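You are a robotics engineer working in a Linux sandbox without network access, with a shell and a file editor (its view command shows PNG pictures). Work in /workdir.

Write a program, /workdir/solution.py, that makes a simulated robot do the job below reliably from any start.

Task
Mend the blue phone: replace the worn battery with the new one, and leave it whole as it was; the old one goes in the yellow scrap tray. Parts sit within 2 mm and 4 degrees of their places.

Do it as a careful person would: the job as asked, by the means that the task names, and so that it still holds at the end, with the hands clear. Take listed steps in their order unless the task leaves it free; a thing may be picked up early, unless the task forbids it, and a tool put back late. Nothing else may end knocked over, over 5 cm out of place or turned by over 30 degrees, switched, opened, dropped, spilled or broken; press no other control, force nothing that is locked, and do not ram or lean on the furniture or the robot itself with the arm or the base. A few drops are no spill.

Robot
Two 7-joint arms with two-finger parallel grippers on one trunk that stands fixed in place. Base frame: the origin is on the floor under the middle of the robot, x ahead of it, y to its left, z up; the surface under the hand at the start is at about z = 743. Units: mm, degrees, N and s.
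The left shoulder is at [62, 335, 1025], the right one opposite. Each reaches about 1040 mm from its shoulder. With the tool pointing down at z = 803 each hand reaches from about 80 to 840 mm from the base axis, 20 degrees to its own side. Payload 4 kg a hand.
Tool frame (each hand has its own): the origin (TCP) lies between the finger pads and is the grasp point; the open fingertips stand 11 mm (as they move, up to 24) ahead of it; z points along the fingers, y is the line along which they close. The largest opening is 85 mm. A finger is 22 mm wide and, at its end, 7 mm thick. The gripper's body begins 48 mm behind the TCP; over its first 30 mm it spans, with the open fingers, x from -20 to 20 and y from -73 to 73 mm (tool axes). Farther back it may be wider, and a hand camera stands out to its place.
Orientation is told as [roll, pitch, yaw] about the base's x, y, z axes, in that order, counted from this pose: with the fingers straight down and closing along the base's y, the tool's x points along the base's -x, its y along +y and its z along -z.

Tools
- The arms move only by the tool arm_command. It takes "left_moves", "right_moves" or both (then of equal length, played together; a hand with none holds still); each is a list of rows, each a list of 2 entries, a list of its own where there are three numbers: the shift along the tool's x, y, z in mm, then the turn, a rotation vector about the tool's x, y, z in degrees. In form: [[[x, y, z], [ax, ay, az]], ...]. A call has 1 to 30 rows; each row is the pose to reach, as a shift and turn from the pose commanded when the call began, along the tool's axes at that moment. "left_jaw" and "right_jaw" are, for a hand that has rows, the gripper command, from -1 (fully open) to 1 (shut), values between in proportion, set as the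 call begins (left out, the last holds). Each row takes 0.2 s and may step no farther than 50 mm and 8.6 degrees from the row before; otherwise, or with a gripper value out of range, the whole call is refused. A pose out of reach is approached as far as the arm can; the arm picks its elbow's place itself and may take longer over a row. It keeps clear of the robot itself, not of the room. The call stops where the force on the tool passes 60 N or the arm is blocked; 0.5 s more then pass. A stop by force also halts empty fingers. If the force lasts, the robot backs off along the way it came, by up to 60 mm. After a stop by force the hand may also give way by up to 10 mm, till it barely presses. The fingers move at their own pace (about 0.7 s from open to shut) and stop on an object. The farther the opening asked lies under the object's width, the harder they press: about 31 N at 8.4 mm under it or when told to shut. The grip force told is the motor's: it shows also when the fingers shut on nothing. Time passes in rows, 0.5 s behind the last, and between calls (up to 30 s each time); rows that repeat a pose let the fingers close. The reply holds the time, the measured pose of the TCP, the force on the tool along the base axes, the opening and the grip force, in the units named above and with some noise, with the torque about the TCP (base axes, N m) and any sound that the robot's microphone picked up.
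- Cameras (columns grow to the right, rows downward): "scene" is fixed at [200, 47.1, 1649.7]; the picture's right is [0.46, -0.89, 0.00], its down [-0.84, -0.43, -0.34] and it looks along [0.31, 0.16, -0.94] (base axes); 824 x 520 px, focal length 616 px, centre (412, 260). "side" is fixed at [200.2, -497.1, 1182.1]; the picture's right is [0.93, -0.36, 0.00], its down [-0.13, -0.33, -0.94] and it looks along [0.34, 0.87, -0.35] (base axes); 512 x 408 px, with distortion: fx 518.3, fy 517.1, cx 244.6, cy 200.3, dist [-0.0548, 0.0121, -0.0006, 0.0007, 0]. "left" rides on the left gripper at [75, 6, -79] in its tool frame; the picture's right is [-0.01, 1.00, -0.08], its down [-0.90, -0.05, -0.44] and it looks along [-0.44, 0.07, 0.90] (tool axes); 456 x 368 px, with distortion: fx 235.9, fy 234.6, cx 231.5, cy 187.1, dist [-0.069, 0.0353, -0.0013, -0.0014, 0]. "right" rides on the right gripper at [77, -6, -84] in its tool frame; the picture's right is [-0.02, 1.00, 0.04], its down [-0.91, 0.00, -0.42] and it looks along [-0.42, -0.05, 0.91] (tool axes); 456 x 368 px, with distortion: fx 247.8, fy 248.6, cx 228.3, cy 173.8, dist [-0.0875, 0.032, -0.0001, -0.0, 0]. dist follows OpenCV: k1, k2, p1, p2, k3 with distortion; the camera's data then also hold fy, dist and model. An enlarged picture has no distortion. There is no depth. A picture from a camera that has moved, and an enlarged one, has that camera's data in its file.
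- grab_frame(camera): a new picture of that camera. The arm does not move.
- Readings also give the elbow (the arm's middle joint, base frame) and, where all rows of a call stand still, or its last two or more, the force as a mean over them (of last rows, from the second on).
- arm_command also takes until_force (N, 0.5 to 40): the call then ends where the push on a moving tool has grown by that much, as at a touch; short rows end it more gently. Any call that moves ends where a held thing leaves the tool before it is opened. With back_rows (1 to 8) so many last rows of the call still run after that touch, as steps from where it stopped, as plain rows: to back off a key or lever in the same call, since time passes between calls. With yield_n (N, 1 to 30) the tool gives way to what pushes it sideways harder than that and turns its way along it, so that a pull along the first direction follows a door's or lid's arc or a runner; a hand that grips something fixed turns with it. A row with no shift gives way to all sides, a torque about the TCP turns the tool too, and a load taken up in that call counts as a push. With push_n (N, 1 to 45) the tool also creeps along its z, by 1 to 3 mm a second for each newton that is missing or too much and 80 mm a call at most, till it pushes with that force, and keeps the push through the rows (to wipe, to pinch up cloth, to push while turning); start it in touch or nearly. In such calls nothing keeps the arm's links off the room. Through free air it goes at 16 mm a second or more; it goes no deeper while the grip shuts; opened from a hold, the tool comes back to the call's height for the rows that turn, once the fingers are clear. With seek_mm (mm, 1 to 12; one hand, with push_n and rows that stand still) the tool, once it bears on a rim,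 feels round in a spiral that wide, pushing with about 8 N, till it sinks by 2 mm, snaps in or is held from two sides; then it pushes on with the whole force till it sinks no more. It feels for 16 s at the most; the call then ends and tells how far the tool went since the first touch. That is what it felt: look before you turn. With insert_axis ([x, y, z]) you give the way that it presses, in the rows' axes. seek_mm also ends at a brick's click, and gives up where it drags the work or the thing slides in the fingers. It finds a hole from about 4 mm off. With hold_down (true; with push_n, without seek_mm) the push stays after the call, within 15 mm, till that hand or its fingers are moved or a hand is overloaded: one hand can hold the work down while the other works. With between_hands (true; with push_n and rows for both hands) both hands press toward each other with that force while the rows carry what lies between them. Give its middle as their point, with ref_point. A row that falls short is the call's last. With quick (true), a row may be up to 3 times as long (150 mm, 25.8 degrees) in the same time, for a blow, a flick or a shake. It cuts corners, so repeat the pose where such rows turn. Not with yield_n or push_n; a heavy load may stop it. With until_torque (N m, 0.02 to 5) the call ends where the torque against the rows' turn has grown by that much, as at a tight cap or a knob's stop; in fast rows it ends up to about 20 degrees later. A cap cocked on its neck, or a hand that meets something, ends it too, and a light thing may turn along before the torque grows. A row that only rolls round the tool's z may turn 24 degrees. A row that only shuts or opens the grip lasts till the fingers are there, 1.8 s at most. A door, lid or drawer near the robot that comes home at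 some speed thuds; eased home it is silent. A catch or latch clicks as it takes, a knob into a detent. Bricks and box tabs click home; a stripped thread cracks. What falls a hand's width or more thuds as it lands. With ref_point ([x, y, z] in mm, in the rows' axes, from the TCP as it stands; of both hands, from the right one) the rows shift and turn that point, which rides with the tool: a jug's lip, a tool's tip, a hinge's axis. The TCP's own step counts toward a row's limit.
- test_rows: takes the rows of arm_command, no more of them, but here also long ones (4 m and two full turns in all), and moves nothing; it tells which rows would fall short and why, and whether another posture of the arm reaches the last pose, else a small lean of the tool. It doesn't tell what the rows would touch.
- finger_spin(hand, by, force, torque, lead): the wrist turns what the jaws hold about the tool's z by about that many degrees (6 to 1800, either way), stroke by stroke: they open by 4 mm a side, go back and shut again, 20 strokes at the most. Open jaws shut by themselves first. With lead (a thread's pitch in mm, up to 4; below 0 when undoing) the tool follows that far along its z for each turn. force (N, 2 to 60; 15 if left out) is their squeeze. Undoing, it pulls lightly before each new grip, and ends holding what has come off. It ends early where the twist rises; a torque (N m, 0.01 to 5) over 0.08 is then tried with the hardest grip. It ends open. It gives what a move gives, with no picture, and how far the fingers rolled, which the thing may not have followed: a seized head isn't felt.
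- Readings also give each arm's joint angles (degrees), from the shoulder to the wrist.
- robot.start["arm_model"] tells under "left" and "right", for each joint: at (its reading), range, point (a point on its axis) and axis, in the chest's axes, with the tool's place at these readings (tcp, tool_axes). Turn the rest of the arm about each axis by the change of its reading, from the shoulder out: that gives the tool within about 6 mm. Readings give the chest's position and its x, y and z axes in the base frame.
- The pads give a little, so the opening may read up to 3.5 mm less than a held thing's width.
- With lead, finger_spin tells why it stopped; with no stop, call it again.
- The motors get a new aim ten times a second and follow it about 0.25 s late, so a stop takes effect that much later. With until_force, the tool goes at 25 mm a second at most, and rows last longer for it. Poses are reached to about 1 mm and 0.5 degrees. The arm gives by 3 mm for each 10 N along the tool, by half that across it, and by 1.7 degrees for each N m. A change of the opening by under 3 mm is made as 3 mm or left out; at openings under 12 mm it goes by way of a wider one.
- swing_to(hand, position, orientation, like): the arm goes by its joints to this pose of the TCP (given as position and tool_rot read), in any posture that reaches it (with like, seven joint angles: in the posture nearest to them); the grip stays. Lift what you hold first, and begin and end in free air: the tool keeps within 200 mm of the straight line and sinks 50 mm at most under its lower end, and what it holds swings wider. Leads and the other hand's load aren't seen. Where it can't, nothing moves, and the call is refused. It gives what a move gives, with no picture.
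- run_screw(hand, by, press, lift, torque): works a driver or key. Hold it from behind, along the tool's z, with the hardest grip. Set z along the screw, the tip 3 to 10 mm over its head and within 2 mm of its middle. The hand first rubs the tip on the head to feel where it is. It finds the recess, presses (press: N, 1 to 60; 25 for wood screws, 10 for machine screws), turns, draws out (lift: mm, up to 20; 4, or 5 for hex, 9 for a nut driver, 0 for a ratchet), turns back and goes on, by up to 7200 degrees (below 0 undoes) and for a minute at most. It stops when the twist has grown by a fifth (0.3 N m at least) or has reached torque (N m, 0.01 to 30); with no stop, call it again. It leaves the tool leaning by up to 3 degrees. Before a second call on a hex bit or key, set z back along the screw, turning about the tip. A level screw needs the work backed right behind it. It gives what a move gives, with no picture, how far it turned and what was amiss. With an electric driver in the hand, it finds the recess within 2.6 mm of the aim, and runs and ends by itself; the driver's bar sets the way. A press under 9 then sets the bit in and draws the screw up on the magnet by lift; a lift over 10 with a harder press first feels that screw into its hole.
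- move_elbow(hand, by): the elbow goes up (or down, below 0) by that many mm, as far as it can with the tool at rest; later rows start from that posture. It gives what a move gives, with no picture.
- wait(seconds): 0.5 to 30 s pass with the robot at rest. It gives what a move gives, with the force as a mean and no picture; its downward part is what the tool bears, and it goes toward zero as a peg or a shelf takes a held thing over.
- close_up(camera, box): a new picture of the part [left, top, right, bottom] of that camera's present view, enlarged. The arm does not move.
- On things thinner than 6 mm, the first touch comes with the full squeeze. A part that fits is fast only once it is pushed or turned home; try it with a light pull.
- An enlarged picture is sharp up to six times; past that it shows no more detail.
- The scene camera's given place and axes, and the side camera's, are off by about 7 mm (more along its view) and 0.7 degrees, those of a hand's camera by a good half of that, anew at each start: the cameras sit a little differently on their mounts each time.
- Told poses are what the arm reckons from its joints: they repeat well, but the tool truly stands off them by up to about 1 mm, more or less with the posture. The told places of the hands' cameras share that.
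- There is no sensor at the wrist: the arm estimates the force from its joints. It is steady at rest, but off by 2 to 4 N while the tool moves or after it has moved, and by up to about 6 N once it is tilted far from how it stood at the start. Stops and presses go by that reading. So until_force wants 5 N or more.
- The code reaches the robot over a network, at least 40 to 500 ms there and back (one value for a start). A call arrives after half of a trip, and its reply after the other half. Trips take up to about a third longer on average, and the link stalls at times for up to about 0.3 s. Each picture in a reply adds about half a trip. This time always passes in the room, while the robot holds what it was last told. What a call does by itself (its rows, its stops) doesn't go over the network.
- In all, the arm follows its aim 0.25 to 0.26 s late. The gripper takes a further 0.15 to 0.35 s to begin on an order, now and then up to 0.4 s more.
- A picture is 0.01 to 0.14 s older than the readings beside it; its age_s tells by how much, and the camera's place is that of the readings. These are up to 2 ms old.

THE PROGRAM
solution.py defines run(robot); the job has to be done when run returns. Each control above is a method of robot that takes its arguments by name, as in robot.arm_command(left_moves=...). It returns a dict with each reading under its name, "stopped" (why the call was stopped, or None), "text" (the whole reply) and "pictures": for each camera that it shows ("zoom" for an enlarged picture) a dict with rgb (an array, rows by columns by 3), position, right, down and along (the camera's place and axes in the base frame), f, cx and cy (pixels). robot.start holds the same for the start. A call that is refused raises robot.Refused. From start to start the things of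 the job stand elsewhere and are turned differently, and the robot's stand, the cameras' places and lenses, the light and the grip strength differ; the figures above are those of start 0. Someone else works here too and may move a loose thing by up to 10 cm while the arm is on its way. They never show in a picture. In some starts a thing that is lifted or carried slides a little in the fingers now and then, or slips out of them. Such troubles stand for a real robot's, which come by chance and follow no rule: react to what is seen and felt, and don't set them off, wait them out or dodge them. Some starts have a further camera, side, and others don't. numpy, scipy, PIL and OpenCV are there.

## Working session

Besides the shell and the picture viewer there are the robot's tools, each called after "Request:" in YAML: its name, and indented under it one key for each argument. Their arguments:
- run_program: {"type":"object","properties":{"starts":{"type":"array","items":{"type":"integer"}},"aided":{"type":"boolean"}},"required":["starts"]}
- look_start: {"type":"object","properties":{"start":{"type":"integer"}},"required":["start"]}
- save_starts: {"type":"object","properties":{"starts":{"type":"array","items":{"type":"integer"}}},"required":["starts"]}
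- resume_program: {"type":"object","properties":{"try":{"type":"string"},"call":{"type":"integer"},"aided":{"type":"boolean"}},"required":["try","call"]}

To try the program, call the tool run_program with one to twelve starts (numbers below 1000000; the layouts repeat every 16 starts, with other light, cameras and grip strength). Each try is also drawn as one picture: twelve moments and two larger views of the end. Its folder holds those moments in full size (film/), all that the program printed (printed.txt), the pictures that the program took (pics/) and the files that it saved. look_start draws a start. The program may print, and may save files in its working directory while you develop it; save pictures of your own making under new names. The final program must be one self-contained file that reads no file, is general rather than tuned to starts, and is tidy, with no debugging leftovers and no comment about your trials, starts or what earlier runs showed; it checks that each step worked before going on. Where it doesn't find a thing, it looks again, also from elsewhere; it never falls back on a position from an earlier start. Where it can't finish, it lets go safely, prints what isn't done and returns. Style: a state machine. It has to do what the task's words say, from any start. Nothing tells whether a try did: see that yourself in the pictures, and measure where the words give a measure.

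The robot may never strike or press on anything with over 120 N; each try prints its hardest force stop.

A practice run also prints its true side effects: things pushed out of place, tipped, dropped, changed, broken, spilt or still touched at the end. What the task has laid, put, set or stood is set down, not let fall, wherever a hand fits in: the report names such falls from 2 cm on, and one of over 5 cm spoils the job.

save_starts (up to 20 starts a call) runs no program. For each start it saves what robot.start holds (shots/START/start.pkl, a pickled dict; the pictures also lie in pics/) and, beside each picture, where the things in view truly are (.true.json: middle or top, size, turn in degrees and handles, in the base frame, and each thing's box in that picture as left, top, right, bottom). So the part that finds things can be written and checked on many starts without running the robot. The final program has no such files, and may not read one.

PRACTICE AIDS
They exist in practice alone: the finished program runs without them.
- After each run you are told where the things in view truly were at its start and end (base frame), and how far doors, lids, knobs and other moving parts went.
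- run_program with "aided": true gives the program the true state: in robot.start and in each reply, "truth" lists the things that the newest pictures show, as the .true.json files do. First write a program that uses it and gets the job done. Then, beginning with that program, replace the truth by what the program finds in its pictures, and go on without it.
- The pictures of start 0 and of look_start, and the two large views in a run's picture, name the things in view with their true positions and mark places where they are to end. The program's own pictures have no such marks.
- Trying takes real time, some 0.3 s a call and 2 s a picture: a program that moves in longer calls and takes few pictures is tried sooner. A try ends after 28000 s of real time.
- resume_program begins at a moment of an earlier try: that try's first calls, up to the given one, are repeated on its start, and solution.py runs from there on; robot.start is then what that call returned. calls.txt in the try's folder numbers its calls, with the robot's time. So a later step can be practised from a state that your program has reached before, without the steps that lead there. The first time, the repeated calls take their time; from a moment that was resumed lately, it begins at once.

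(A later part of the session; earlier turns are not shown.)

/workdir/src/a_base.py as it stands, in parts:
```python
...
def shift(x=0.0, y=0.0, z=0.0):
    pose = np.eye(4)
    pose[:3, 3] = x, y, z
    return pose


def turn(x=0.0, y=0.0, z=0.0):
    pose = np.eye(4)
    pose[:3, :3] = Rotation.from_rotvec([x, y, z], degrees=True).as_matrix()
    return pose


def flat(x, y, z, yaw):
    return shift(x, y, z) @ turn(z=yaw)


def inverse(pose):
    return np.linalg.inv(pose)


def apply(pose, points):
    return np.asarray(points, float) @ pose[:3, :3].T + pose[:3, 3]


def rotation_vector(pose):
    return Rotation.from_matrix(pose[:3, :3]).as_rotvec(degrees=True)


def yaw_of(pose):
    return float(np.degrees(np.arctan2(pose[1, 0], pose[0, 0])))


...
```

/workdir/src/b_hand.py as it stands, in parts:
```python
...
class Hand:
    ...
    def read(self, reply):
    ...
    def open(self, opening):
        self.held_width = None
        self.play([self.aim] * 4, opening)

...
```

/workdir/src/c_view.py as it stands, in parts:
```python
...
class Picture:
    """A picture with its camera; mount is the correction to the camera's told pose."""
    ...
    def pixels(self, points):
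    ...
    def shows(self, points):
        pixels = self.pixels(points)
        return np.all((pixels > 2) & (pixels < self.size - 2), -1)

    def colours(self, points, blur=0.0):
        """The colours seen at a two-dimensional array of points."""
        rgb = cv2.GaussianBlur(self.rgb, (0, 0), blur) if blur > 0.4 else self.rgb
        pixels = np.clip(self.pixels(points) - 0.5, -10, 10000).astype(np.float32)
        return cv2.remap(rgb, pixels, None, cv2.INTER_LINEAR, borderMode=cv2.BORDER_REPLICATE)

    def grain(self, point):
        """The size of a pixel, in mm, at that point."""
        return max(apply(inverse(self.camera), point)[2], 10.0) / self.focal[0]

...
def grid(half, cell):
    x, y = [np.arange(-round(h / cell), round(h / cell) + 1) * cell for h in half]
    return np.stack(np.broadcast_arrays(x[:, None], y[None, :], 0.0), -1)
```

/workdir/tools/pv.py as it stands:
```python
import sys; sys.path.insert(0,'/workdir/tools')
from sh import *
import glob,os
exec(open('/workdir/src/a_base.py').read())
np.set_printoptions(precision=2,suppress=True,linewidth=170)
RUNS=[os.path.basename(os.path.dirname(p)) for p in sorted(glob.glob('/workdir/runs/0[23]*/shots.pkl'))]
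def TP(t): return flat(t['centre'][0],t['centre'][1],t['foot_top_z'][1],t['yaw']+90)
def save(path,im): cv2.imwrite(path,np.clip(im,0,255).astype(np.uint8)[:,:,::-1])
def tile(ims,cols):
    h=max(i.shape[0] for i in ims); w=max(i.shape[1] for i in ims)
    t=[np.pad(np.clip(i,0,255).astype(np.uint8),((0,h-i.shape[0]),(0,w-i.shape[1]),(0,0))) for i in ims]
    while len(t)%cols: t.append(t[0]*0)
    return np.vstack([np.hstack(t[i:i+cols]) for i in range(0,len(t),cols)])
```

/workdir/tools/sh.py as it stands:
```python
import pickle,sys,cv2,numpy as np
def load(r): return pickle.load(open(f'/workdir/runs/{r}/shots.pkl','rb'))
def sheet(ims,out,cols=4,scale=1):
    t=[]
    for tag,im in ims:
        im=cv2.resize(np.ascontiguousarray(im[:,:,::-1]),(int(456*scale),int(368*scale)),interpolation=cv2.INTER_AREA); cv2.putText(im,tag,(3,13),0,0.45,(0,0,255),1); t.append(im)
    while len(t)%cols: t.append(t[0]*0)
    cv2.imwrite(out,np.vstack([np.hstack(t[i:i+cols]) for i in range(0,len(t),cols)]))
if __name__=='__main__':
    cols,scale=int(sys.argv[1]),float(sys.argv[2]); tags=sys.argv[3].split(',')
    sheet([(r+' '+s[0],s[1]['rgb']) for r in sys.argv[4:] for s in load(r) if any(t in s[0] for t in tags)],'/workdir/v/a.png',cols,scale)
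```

View /workdir/v/a.png

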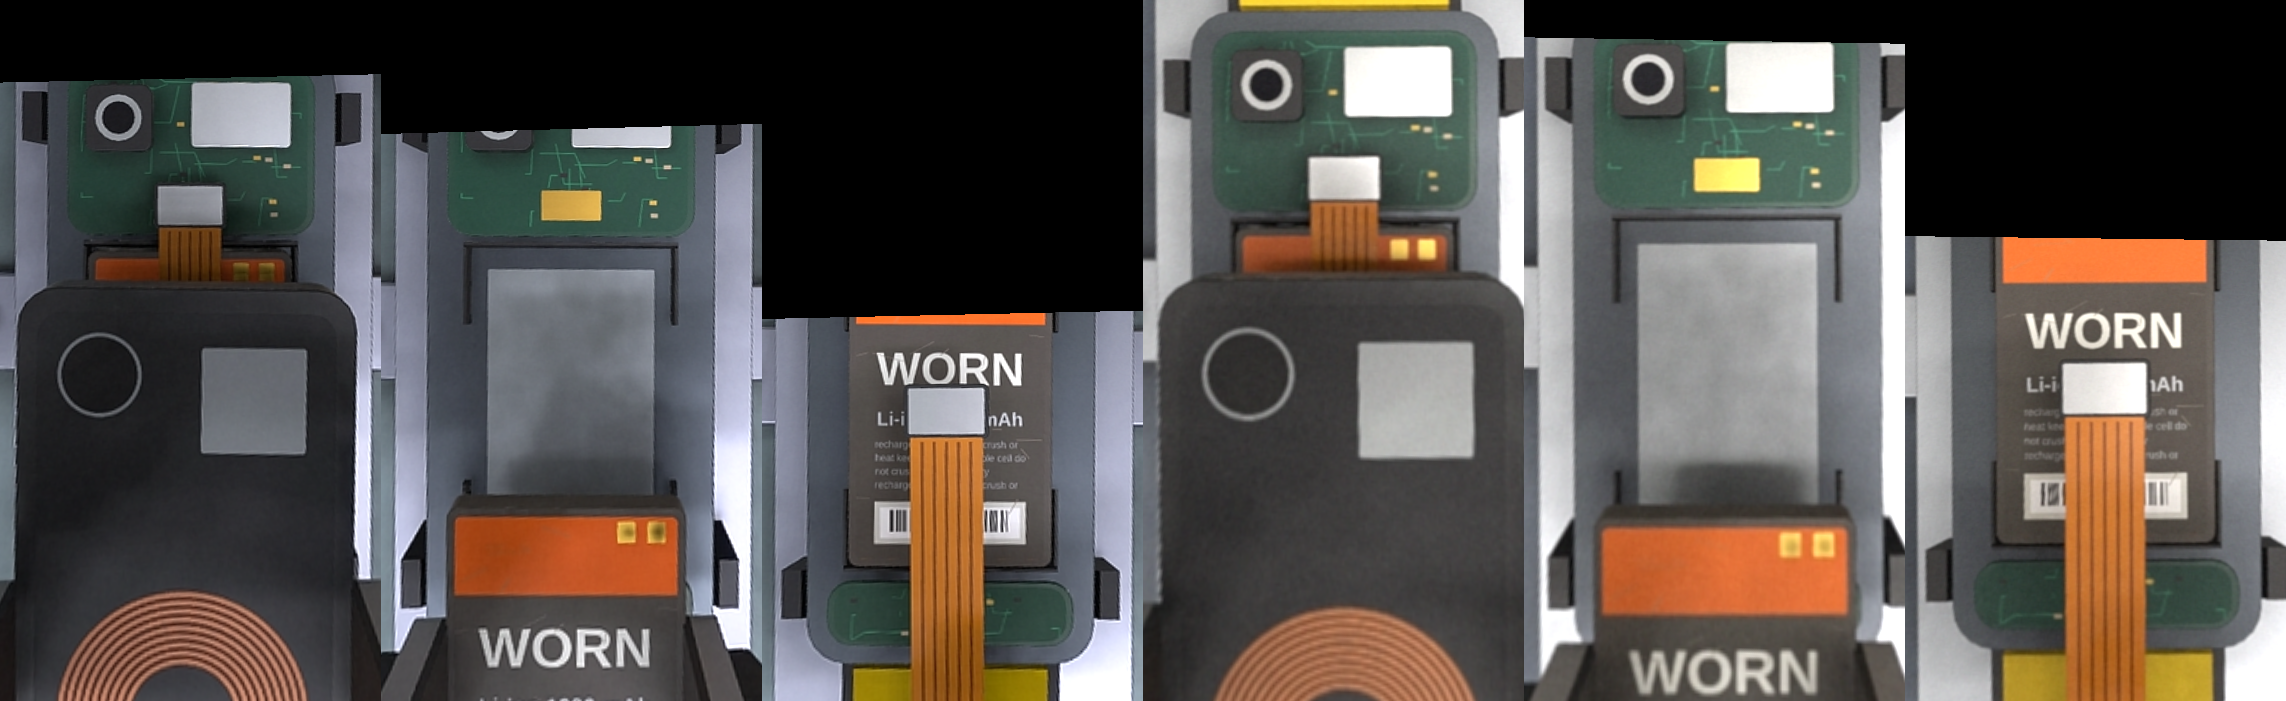

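View /workdir/v/b.png

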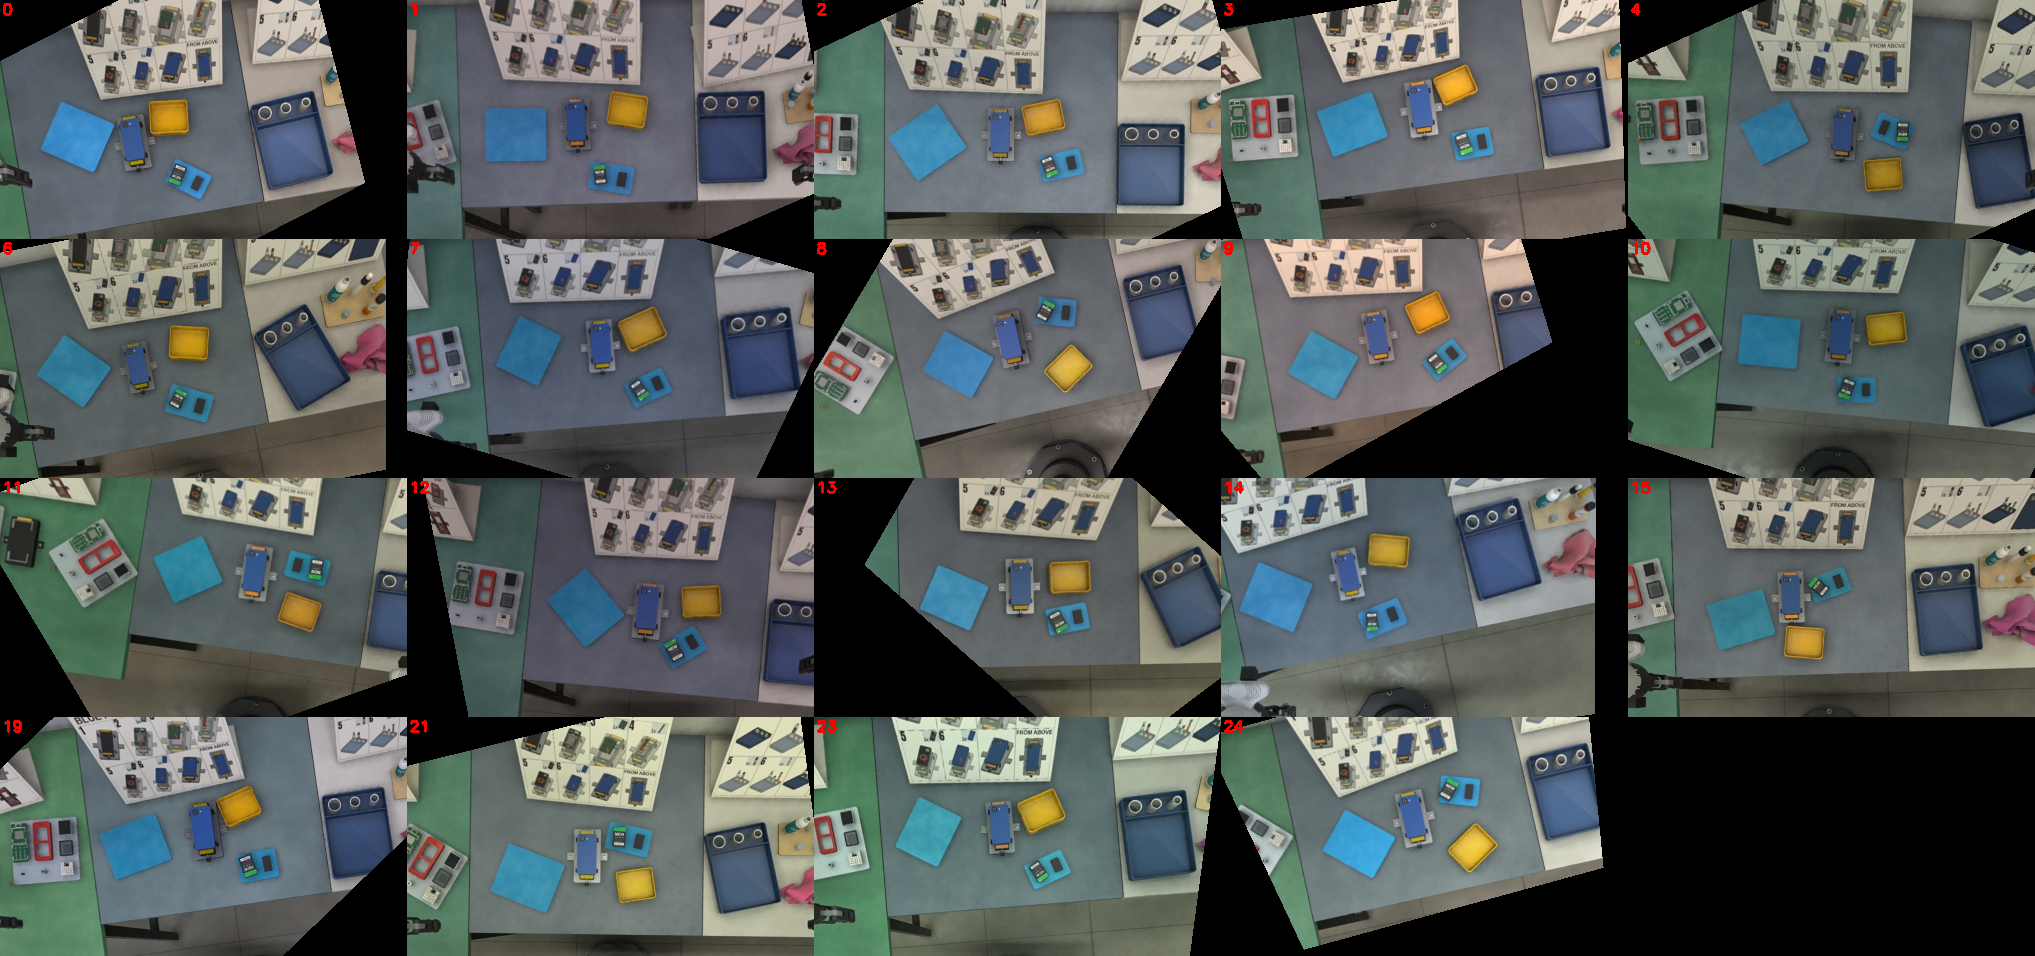

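```bash
cd /workdir && cat > src/d_find.py <<'E'
# ---------------------------------------------------------------- finding the parts by their edges

# What sets a mark off from its surroundings, as weights of red, green and blue. An outline may meet any colour.
CONTRASTS = {"outline": (0, 0, 0), "bright": (0.58, 0.58, 0.58), "red": (0.71, 0, -0.71),
             "not red": (-0.71, 0, 0.71), "green": (-0.41, 0.82, -0.41)}


def rim(x, y, half_x, half_y, radius, spacing):
    """Points along a rectangle with rounded corners, and the directions out of it."""
    found = []
    for quarter in range(4):
        out = np.round(turn(z=90 * quarter)[:2, 0])
        along = np.array([-out[1], out[0]])
        depth, side = abs(out @ (half_x, half_y)), abs(along @ (half_x, half_y))
        straight = side - max(radius, 0.8)
        if straight > 0:
            found += [(*(out * depth + along * t), *out)
                      for t in np.linspace(-straight, straight, int(2 * straight / spacing) + 2)]
        corner = out * (depth - radius) + along * (side - radius)
        count = int(np.ceil(1.6 * radius / spacing))
        for angle in (np.arange(count) + 0.5) / max(count, 1) * np.pi / 2:
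            normal = out * np.cos(angle) + along * np.sin(angle)
            found.append((*(corner + radius * normal), *normal))
    found = np.array(found)
    return found[:, :2] + (x, y), found[:, 2:]


class Shape:
    """The edges that a part shows from above. Its origin is the middle of its top, its x towards the lens end.

    A mark is (contrast, x, y, z, half length, half width, corner radius, spacing of the samples);
    plain is a patch (x, y, half length, half width) without any edges.
    """

    def __init__(self, marks, plain=None):
        points, normals, self.kinds, self.marks = [], [], [], []
        for number, (kind, x, y, z, *extent) in enumerate(marks):
            places, outs = rim(x, y, *extent)
            points.append(np.c_[places, np.full(len(places), z)])
            normals.append(np.c_[outs, np.zeros(len(outs))])
            self.kinds += [kind] * len(places)
            self.marks += [number] * len(places)
        self.points, self.normals = np.vstack(points), np.vstack(normals)
        self.contrasts = np.array([CONTRASTS[kind] for kind in self.kinds], np.float32)
        self.outline = ~self.contrasts.any(1)
        self.plain = grid(plain[2:], min(plain[2:]) / 2).reshape(-1, 3) + (*plain[:2], 0) if plain else []


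def candidates(picture, shape, scale, guess, radius, swing, cell):
    """Level poses round the guess at which the picture has edges like the shape's, with their scores."""
    extent = np.linalg.norm(shape.points[:, :2], axis=1).max() * scale
    inner, border = int(radius / cell) + 1, int(extent / cell) + 2
    plan, shown = picture.plan(guess, [(inner + border) * cell] * 2, cell)
    plan = cv2.GaussianBlur(plan, (0, 0), 0.7)
    slope_x, slope_y = [cv2.Sobel(plan, -1, dy, dx) / 8 * shown[..., None] for dx, dy in ((1, 0), (0, 1))]
    strength = (slope_x ** 2 + slope_y ** 2).sum(2)
    layers = {"plain": 1 - strength / (strength + 9)}

    def layer(kind, normal):
        key = kind, round(np.arctan2(normal[1], normal[0]) / np.pi * 8) % (8 if kind == "outline" else 16)
        if key not in layers:
            across = slope_x * float(np.cos(key[1] * np.pi / 8)) + slope_y * float(np.sin(key[1] * np.pi / 8))
            if kind == "outline":
                match = (across ** 2).sum(2) / (strength + 9)
            else:
                weights = np.float32(CONTRASTS[kind])
                whole = (slope_x @ weights) ** 2 + (slope_y @ weights) ** 2 + 0.03 * strength
                match = np.maximum(across @ weights, 0) ** 2 / (whole + 6)
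            layers[key] = cv2.blur(cv2.dilate(match ** 2, np.ones((3, 3))), (3, 3))
        return layers[key]

    def window(image, point):
        row, column = np.round(point[:2] / cell).astype(int) + border
        return image[row:row + 2 * inner + 1, column:column + 2 * inner + 1]

    steps = int(np.ceil(swing / np.degrees(2.5 * cell / extent)))
    best, best_yaw = np.zeros((2, 2 * inner + 1, 2 * inner + 1), np.float32)
    for yaw in np.linspace(-swing, swing, 2 * steps + 1):
        spin = turn(z=yaw)
        samples = zip(apply(spin, shape.points * scale)[::2], apply(spin, shape.normals)[::2], shape.kinds[::2])
        score = sum(window(layer(kind, normal), point) for point, normal, kind in samples) / len(shape.kinds[::2])
        if len(shape.plain):
            score *= sum(window(layers["plain"], p) for p in apply(spin, shape.plain * scale)) / len(shape.plain)
        best_yaw[score > best] = yaw
        best = np.maximum(best, score)
    peaks = np.argwhere((best == ndimage.maximum_filter(best, 9)) & (best > 0.1))
    return [(best[r, c], guess @ flat((r - inner) * cell, (c - inner) * cell, 0, best_yaw[r, c])) for r, c in peaks]


class Edges:
    """Looks for the shape's edges within reach (mm) of where the pose puts them.

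    Each one found is kept as a plane through the camera, in which that point of the shape has to lie.
    """

    def __init__(self, picture, shape, scale, pose, reach):
        points = apply(pose, shape.points * scale)
        normals = shape.normals @ pose[:3, :3].T
        wall_in_view = shape.outline & (((picture.camera[:3, 3] - points) * normals).sum(1) > 0)
        use = picture.shows(points) & ~wall_in_view
        self.grain = max(picture.grain(pose[:3, 3]), 0.4)
        self.expected = max(use.sum(), len(use) / 2)
        pitch = self.grain / 3
        count = int(reach / pitch) + 2
        offsets = np.arange(-count - 9, count + 10) * pitch
        lines = points[:, None] + offsets[:, None] * normals[:, None]
        tangents = np.cross(pose[:3, 2], normals)
        profile = sum(picture.colours(lines + side * tangents[:, None]) for side in (-0.5, 0, 0.5)) / 3

        def rise(width):
            step = -ndimage.gaussian_filter1d(profile, width, 1, order=1)[:, 9:-9] * width * 2.5
            return np.where(shape.outline[:, None], np.linalg.norm(step, axis=2),
                            (step * shape.contrasts[:, None]).sum(2))

        fine, broad = rise(2.0), rise(5.0)
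        peak = (fine == ndimage.maximum_filter1d(fine, 3, 1)) & (fine > 7) & (broad > 7)
        peak[:, [0, -1]] = False
        innermost = np.argmax(peak & (fine > 0.3 * fine.max(1, keepdims=True)), 1)
        index = np.clip(np.where(shape.outline, innermost, np.argmax(broad * peak, 1)), 1, 2 * count - 1)
        rows = np.arange(len(index))
        before, at, after = [fine[rows, index + k] for k in (-1, 0, 1)]
        exact = index - count + (after - before) / np.maximum(4 * at - 2 * before - 2 * after, 1e-6)
        use &= peak[rows, index]
        seen = apply(inverse(picture.camera), points + (exact * pitch)[:, None] * normals)[use]
        planes = np.cross(seen, tangents[use] @ picture.camera[:3, :3])
        self.planes = planes / np.linalg.norm(planes, axis=1, keepdims=True)
        self.points, self.used = shape.points[use], use

    def misses(self, camera, pose, scale):
        """How far each point is from its edge, in pixels."""
        return (apply(inverse(camera) @ pose, self.points * scale) * self.planes).sum(1) / self.grain


def tame(misses, size):
    """Residuals whose squares grow only slowly beyond that size, so that stray edges count little."""
    return np.sign(misses) * size * np.sqrt(np.log1p((misses / size) ** 2))


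class Sighting:
    """The pose near the guess that fits the picture best; support is the share of the edges that agree with it.

    The height and the tilt of the guess are trusted to within give (mm, degrees).
    """

    def __init__(self, picture, shape, scale, guess, give=(5.0, 5.0), reach=3.0):
        def moved(change):
            return guess @ shift(*change[:3]) @ turn(*change[3:])

        def errors(change):
            misses = tame(self.edges.misses(picture.camera, moved(change), scale), max(0.5, span / 2))
            return np.r_[misses, change / [30, 30, give[0], give[1], give[1], 30]]

        change, self.picture = np.zeros(6), picture
        for span in (reach, reach, reach / 2, 1.0, 1.0):
            self.edges = Edges(picture, shape, scale, moved(change), max(span, 1.5 * picture.grain(guess[:3, 3])))
            change = least_squares(errors, change, method="lm", max_nfev=70).x
        self.pose = moved(change)
        misses = self.edges.misses(picture.camera, self.pose, scale)
        self.support = (np.abs(misses) < 0.8).sum() / self.edges.expected


def search(picture, shape, scale, guess, radius, swing, heights=(0.0,), give=(5.0, 5.0)):
    """The best sighting within a radius (mm) and a swing (degrees) of the guess, or None."""
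    cell = max(1.0, picture.grain(guess[:3, 3]), radius / 200)
    found = [entry for height in heights
             for entry in candidates(picture, shape, scale, guess @ shift(z=height), radius, swing, cell)]
    found.sort(key=lambda entry: -entry[0])
    sightings = [Sighting(picture, shape, scale, pose, give, 2.5 * cell)
                 for score, pose in found[:4] if score > 0.75 * found[0][0]]
    return max(sightings, key=lambda sighting: sighting.support, default=None)


def battery_shape(band):
    return Shape([(band, 23.0, 0, 0, 6.6, 18.7, 0, 1.5), ("bright", -22.9, 0, 0, 4.25, 15.05, 0, 1.5)])


COVER_SHAPE = Shape([("outline", 0, 0, 0, 62.5, 29.7, 8, 3.0), ("red", 47.3, 14.0, 0, 8.65, 8.65, 4.5, 1.5),
                     ("red", 47.2, -1.25, 0, 2.1, 2.1, 2.1, 1.0)], plain=(-10, 0, 40, 20))
FRAME_SHAPE = Shape([("red", -9.6, 0, 0, 20.7, 20.7, 20.7, 2.0), ("not red", -9.6, 0, 0, 8.5, 8.5, 8.5, 2.0),
                     ("bright", 41.9, -11.3, 0, 8.6, 8.6, 0, 1.0)], plain=(22, 0, 6, 18))
LINK_SHAPE = Shape([("red", 0, 0, 0, 35.9, 6.0, 0, 2.5), ("bright", 40.2, 0, 0, 3.9, 6.45, 0, 1.2),
                    ("bright", -40.2, 0, 0, 3.9, 6.45, 0, 2.0)])
CHASSIS_SHAPE = Shape([("green", 41.5, 0, -7.6, 17.0, 25.4, 6, 3.0), ("red", 30.0, 0, -7.6, 3.2, 6.2, 0, 1.2),
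                       ("red", -50.5, 0, -7.6, 3.2, 6.2, 0, 1.2), ("bright", -10.5, 0, -9.1, 28.5, 17.5, 0, 3.0)])


E
cat > tools/pc.py <<'E'
exec(open('/workdir/tools/pv.py').read())
for f in ('b_hand','c_view','d_find'): exec(open(f'/workdir/src/{f}.py').read())
import time
def draw(sg,shape,s):
    im=cv2.resize(sg.picture.rgb,None,fx=1.5,fy=1.5); px=sg.picture.pixels(apply(sg.pose,shape.points*s))*1.5
    ok=np.zeros(len(px),bool); ok[np.flatnonzero(sg.edges.used)[np.abs(sg.edges.misses(sg.picture.camera,sg.pose,s))<0.8]]=True
    for p,o in zip(px,ok): cv2.circle(im,(int(p[0]),int(p[1])),1,(0,255,0) if o else (255,0,0),-1)
    return im
def d6(A,B):
    d=inverse(A)@B; return np.r_[d[:3,3],rotation_vector(d)]
E
python3 - <<'E'
exec(open('tools/pc.py').read())
by={}
for r in RUNS: by[int(r.split('start')[1])]=load(r)
for n,S in sorted(by.items()):
    P=TP(S[0][2]['blue back cover']); s=S[0][2]['phone chassis']['size'][1]/125
    t=time.time(); o=f'{n:2d} s{s:.2f}'
    for sh in S[1:5]:
        sg=search(Picture(sh[1]),COVER_SHAPE,1,P@flat(8,-8,0,4),25,10,(-15,-7,0,7,15),(30,5))
        o+=f' | {sg.support:.2f} {np.round(d6(P,sg.pose),0)}'
    print(o,round(time.time()-t,1))
E
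```

```text
 0 s1.00 | 1.00 [-3. -2. -2. -1.  0. -0.] | 0.95 [-1.  2. -2. -1.  1.  0.] | 0.96 [-2. -3. -2. -1.  0. -0.] | 0.89 [-2.  0. -2. -1.  0. -0.] 1.2
 1 s0.95 | 0.98 [-13.   3. -22.  -0.   0.   0.] | 0.94 [ -4.  12. -15.  -1.   1.   0.] | 0.91 [ -9.  -9. -15.  -0.   1.  -0.] | 0.91 [-13.   2. -13.   0.   0.   0.] 1.2
 2 s1.00 | 0.99 [-3. -2.  6. -1.  0. -0.] | 0.97 [-3.  2.  6. -0.  1.  0.] | 0.95 [ 1. -3.  6. -0.  1. -0.] | 0.95 [-3. -2.  7. -0.  0. -0.] 1.0
 3 s1.07 | 1.00 [ 0. -1. 18. -1.  1.  0.] | 0.98 [-1. -0.  9. -0.  1.  0.] | 0.94 [ 2.  0.  9. -0.  0. -0.] | 0.93 [ 1. -1.  7. -0.  0.  0.] 1.1
 4 s0.96 | 0.98 [ -4.  -0. -13.  -1.   1.   1.] | 0.97 [-2.  5. -6. -1.  1.  1.] | 0.94 [-2. -4. -6. -0.  0.  0.] | 0.94 [-4.  0. -4. -0.  0.  1.] 1.1
 6 s0.92 | 1.00 [ -8.   1. -25.  -1.   1.   1.] | 0.97 [ -5.  11. -13.  -1.   1.   1.] | 0.93 [ -6.  -9. -13.  -0.   1.   0.] | 0.92 [-12.   1. -10.  -0.   0.   1.] 1.3
 7 s0.96 | 0.98 [ -1.  -2. -20.  -1.   0.   0.] | 0.97 [ -3.   1. -13.  -1.   1.   0.] | 0.93 [  2.  -3. -13.  -0.   0.  -0.] | 0.92 [ -2.  -2. -11.  -0.  -0.   0.] 1.1
 8 s1.02 | 0.96 [ 3.  2.  6. -1.  1.  0.] | 0.90 [ 5. -2.  3. -1.  0.  0.] | 0.87 [ 0.  3.  3. -0.  1. -0.] | 0.92 [ 4.  1.  2. -0.  0.  0.] 1.3
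 9 s0.98 | 0.98 [ -7.  -2. -12.  -0.   1.   0.] | 0.96 [-5.  4. -9. -0.  1.  1.] | 0.91 [-1. -7. -9. -0.  1.  0.] | 0.92 [-6. -3. -8. -0.  1.  0.] 1.3
10 s1.02 | 1.00 [ 1.  2.  9. -0.  0. -1.] | 0.95 [ 3.  1.  7. -1.  0. -0.] | 0.91 [-1.  0.  7. -0.  0. -1.] | 0.94 [ 1.  2.  7. -0. -0. -1.] 1.0
11 s1.03 | 0.95 [-0.  1.  8. -1.  1.  0.] | 0.91 [ 2.  1.  6. -1.  1.  0.] | 0.90 [-1.  1.  6. -1.  1. -0.] | 0.90 [ 1.  1.  5. -0.  1. -0.] 1.1
12 s1.04 | 1.00 [ 1.  1.  6. -1.  1. -0.] | 0.96 [ 2. -2.  1. -1.  1.  0.] | 0.90 [ 1.  2.  1. -0.  0. -0.] | 0.92 [ 3.  0. -1. -0.  0. -0.] 1.2
13 s1.01 | 0.97 [ 5. -3.  9. -1.  1.  0.] | 0.95 [ 1. -5.  7. -1.  1.  1.] | 0.90 [ 5.  2.  7. -0.  0.  0.] | 0.92 [ 5. -3.  7. -0.  0.  0.] 1.1
14 s0.92 | 0.96 [ -8.   2. -24.  -0.   1.  -0.] | 0.95 [ -2.   9. -11.  -1.   0.   0.] | 0.90 [ -5.  -7. -11.  -0.   1.  -0.] | 0.89 [-8.  2. -7. -0.  0. -0.] 1.1
15 s0.97 | 0.99 [-5. -1. -3. -2.  1. -0.] | 0.97 [-3.  4.  1. -0.  1.  0.] | 0.95 [-3. -4.  2. -1.  1. -0.] | 0.94 [-5. -0.  3. -1.  1. -0.] 1.2
19 s1.07 | 0.99 [ 2.  1. 17. -1.  0. -0.] | 0.97 [ 2. -3.  7. -1.  0.  0.] | 0.94 [ 2.  4.  6.  0.  1. -0.] | 0.94 [ 4. -1.  5.  0. -0. -0.] 1.2
21 s1.01 | 0.99 [-0. -3.  3. -1.  1. -0.] | 0.95 [-1. -1.  2. -0.  1.  0.] | 0.91 [ 2. -1.  3. -0.  1. -0.] | 0.91 [ 0. -2.  3. -0.  1. -0.] 1.2
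23 s0.96 | 1.00 [  3.  -4. -13.  -1.   1.   0.] | 0.95 [-2. -2. -7. -1.  1.  1.] | 0.91 [ 3. -1. -7. -0.  0. -0.] | 0.91 [ 1. -3. -6. -1. -0.  0.] 1.1
24 s1.02 | 0.99 [ 0. -1.  5. -1.  1. -0.] | 0.97 [ 0. -0.  1. -1.  1.  0.] | 0.93 [ 1. -0.  2. -0.  0. -0.] | 0.94 [ 0. -1.  1. -1. -0. -0.] 1.2
```

```bash
cd /workdir && python3 - <<'E'
s=open('src/d_find.py').read()
s=s.replace('''def battery_shape(band):''','''def calibrate(sightings, height, give):
    """The camera's mount, and the scale and pose of a level thing seen several times; its height is about known."""
    def unpack(v):
        return shift(*v[:3]) @ turn(*v[3:6]), v[6], flat(*v[7:])

    def errors(v):
        mount, scale, pose = unpack(v)
        misses = [tame(s.edges.misses(s.picture.told @ mount, pose, scale), size) for s in sightings]
        return np.concatenate(misses + [v[:6] / [5, 5, 5, 0.5, 0.5, 0.5], [(v[9] - height) / give]])

    last = sightings[-1].pose
    values = np.r_[np.zeros(6), 1.0, last[:3, 3], yaw_of(last)]
    for size in (30.0, 3.0, 0.5):
        values = least_squares(errors, values, x_scale="jac").x
    return unpack(values)


def battery_shape(band):''')
open('src/d_find.py','w').write(s)
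E
cat > tools/cal.py <<'E'
exec(open('tools/pc.py').read())
CAL={}; acc=[]
for r in RUNS:
    S=load(r)
    if len(S)<6: continue
    P=TP(S[0][2]['blue back cover']); s=S[0][2]['phone chassis']['size'][1]/125
    sg=[search(Picture(sh[1]),COVER_SHAPE,1,P,20,3,(-15,-7,0,7,15),(30,5)) for sh in S[1:5]]
    M,sc,Q=calibrate(sg,P[2,3],0.05)
    sg=[Sighting(Picture(sh[1],M),COVER_SHAPE,sc,Q) for sh in S[1:5]]
    M,sc,Q=calibrate(sg,P[2,3],0.05); CAL[r]=M,sc,Q
    if r[:3] in('031','023'): print(r,'%.3f %.3f'%(s,sc),d6(P,Q)[[0,1,5]],np.round(d6(np.eye(4),M),1),np.array([np.median(abs(g.edges.misses(g.picture.told@M,Q,sc))) for g in sg]))
    acc.append([d6(Q,Sighting(Picture(sh[1],M),COVER_SHAPE,sc,Q).pose) for sh in S[1:5]])
print(np.mean(acc,0));print(np.std(acc,0))
pickle.dump(CAL,open('v/cal.pkl','wb'))
E
cat > tools/marks.py <<'E'
exec(open('tools/pc.py').read())
CAL=pickle.load(open('v/cal.pkl','rb'))
def marks(shape,views):
    rows={}
    for pic,pose,sc in views:
        e=Sighting(pic,shape,sc,pose).edges; m=e.misses(pic.camera,pose,sc)*e.grain
        n=e.planes@(inverse(pic.camera)@pose)[:3,:3]*sc; o=shape.normals[e.used]; k=np.array(shape.marks)[e.used]
        sx=np.sign(np.round(o,3)); cr=(sx[:,0]*sx[:,1]!=0)[:,None]
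        J=np.c_[n,n[:,0]*sx[:,0],n[:,1]*sx[:,1],(n*(o-sx)*cr).sum(1)]
        for i in set(k): rows.setdefault(i,[]).append(np.c_[J,m][k==i])
    for i,v in sorted(rows.items()):
        A=np.vstack(v); r=least_squares(lambda p:np.r_[A[:,:6]@p+A[:,6],p*0.05],np.zeros(6),loss='cauchy',f_scale=0.15)
        print('  mark',i,'d x y z hx hy r',r.x,'n',len(A),'med %.3f'%np.median(abs(r.fun)))
if __name__=='__main__':
    marks(COVER_SHAPE,[(Picture(sh[1],CAL[r][0]),CAL[r][2],CAL[r][1]) for r in CAL for sh in load(r)[1:5]])
E
python3 tools/cal.py && python3 tools/marks.py
```

```text
023_start11 1.032 1.023 [ 0.42 -0.09 -0.02] [ 1.5 -1.3  1.9  0.4 -0.1 -0. ] [0.17 0.3  0.22 0.25]
023_start2 1.000 0.993 [-0.42  0.52 -0.16] [-2.9 -3.6  6.1  0.2 -0.   0.1] [0.15 0.27 0.24 0.17]
031_start0 1.000 1.000 [-0.28 -0.96  0.29] [ 1.6 -0.4 -2.4  0.4 -0.3 -0.5] [0.15 0.26 0.23 0.2 ]
031_start10 1.016 1.014 [ 1.   -0.93 -0.66] [ 2.2 -3.4  4.7 -0.1  0.1  0.1] [0.13 0.24 0.19 0.19]
031_start12 1.040 1.040 [ 0.01  0.03 -0.39] [ 0.1  2.  -4.3  0.  -0.   0.4] [0.13 0.2  0.2  0.23]
031_start13 1.008 1.006 [ 0.33 -0.3   0.23] [-3.   1.4  7.9  0.   0.   0.1] [0.16 0.28 0.19 0.23]
031_start15 0.968 0.965 [-0.96 -0.26 -0.43] [ 0.7 -2.4  5.1  0.7 -0.4 -0. ] [0.11 0.37 0.29 0.16]
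031_start19 1.072 1.067 [-0.12  0.54  0.9 ] [-3.3 -0.4 -1.9 -0.2  1.  -0.6] [0.19 0.34 1.73 0.39]
031_start21 1.008 1.003 [-0.07 -0.71 -0.37] [-0.9 -0.4  2.4  0.3 -0.3  0.1] [0.2  0.29 0.44 0.21]
031_start23 0.960 0.959 [0.07 0.1  0.38] [-2.4  3.1  0.9 -0.3 -0.2 -0.3] [0.14 0.25 0.24 0.18]
031_start24 1.024 1.016 [ 0.08 -0.31  0.16] [-0.2 -1.2 -1.  -0.2 -0.  -0.4] [0.16 0.23 0.19 0.21]
031_start6 0.920 0.918 [-0.28  0.53  0.98] [-1.9 -3.1 -2.   0.2  0.5 -0.3] [0.14 0.38 0.29 0.28]
[[ 0.17  0.03 -0.1  -0.84  0.42 -0.01]
 [ 0.21  0.49 -0.35 -0.77  0.69  0.34]
 [ 0.05 -0.09 -0.28 -0.15  0.42 -0.23]
 [-0.02  0.04 -0.11 -0.36  0.11 -0.01]]
[[0.15 0.08 0.42 0.3  0.29 0.06]
 [0.1  0.1  0.13 0.14 0.11 0.05]
 [0.21 0.09 0.29 0.11 0.12 0.06]
 [0.1  0.04 0.08 0.18 0.08 0.03]]
  mark 0 d x y z hx hy r [-0.04 -0.03 -0.03  0.05  0.01  0.36] n 12944 med 0.074
  mark 1 d x y z hx hy r [ 0.08  0.08  0.13 -0.19 -0.21  0.59] n 6336 med 0.079
  mark 2 d x y z hx hy r [ 0.16  0.17  0.15 -0.07 -0.04 -0.07] n 2112 med 0.072
```

```bash
cd /workdir && cat > tools/marks.py <<'E'
exec(open('tools/pc.py').read())
CAL=pickle.load(open('v/cal.pkl','rb'))
def jac(shape,pic,pose,sc,e):
    m=e.misses(pic.camera,pose,sc)
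    n=e.planes@(inverse(pic.camera)@pose)[:3,:3]/e.grain; o=shape.normals[e.used]; k=np.array(shape.marks)[e.used]
    sx=np.sign(np.round(o,3)); cr=(sx[:,0]*sx[:,1]!=0)[:,None]
    j=np.c_[n,n[:,0]*sx[:,0],n[:,1]*sx[:,1],(n*(o-sx)*cr).sum(1)]*sc
    J=np.zeros((len(m),6*(max(shape.marks)+1)))
    for i in range(len(m)): J[i,6*k[i]:6*k[i]+6]=j[i]
    Np=np.c_[n,np.cross(e.points*sc,n)*np.pi/180]
    pc=apply(inverse(pic.camera)@pose,e.points*sc)
    Nm=np.c_[e.planes,np.cross(pc,e.planes)*np.pi/180]/e.grain
    return m,J,Np,Nm,(n*e.points).sum(1)[:,None]
def solve(groups,prior):
    res=[g[0] for g in groups]
    for it in range(6):
        H=np.diag(prior**2); b=0; keep=[]
        for (m,J,N),r in zip(groups,res):
            w=1/np.sqrt(1+(r/0.4)**2)[:,None]; X=np.c_[J,m]
            X=X-N@np.linalg.lstsq(N*w,X*w,rcond=1e-7)[0]; keep.append(X); Y=X*w
            H=H+Y[:,:-1].T@Y[:,:-1]; b=b-Y[:,:-1].T@Y[:,-1]
        p=np.linalg.solve(H,b); res=[X[:,:-1]@p+X[:,-1] for X in keep]
    print('med',np.median(abs(np.concatenate(res)))); print(p.reshape(-1,6))
if __name__=='__main__':
    G=[]
    for r,(M,sc,Q) in CAL.items():
        v=[]
        for sh in load(r)[1:5]:
            pic=Picture(sh[1],M); m,J,Np,Nm,Ns=jac(COVER_SHAPE,pic,Q,sc,Sighting(pic,COVER_SHAPE,sc,Q).edges); v.append((m,J,np.c_[Np[:,[0,1,5]],Nm,Ns]))
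        G.append([np.concatenate([a[i] for a in v]) for i in range(3)])
    pr=np.ones(18); pr[:4]=1e4; solve(G,pr)
E
python3 tools/marks.py; python3 - <<'E'
exec(open('tools/pc.py').read())
CAL=pickle.load(open('v/cal.pkl','rb'))
o=[]
for r in ('031_start19','031_start10'):
  M,sc,Q=CAL[r]
  for sh in load(r)[2:5]:
    g=Sighting(Picture(sh[1],M),COVER_SHAPE,sc,Q); o.append(draw(g,COVER_SHAPE,sc)); print(d6(Q,g.pose),sh[1]['age_s'])
save('v/a.png',tile(o,3))
E
head -30 runs/031_start19/calls.txt | cut -c1-150
```

```text
med 0.12374665700407872
[[-0.   -0.   -0.    0.   -0.03  0.31]
 [ 0.08  0.14  0.11 -0.19 -0.2   0.59]
 [ 0.17  0.25  0.13 -0.08 -0.06 -0.08]]
[ 0.43  0.86 -0.44 -0.7   0.92  0.25] 0.105
[-1.06 -0.15 -1.76 -0.3   0.25 -0.22] 0.099
[-0.15 -0.04 -0.13 -0.53  0.07 -0.08] 0.101
[ 0.15  0.41 -0.29 -0.66  0.49  0.27] 0.032
[ 0.1  -0.08 -0.25 -0.28  0.39 -0.17] 0.033
[-0.06  0.07 -0.09 -0.37  0.09 -0.04] 0.029
1 6.8 s swing_to
2 13.1 s swing_to
3 13.2 s grab_frame
4 13.3 s test_rows
5 17.4 s arm_command
6 17.5 s grab_frame
7 17.6 s test_rows
8 19.9 s arm_command
9 20.0 s close_up
10 20.1 s test_rows
11 24.0 s arm_command
12 24.1 s close_up
13 24.1 s test_rows
14 26.5 s arm_command
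15 26.6 s close_up
16 28.0 s arm_command
17 29.0 s arm_command
18 30.4 s arm_command
19 31.3 s arm_command
20 32.3 s arm_command
21 33.7 s arm_command
22 35.5 s arm_command
23 37.6 s arm_command
24 40.2 s arm_command
25 42.8 s arm_command
26 43.9 s arm_command
27 46.2 s arm_command
28 48.0 s arm_command
29 48.0 s close_up
30 49.2 s arm_command
```

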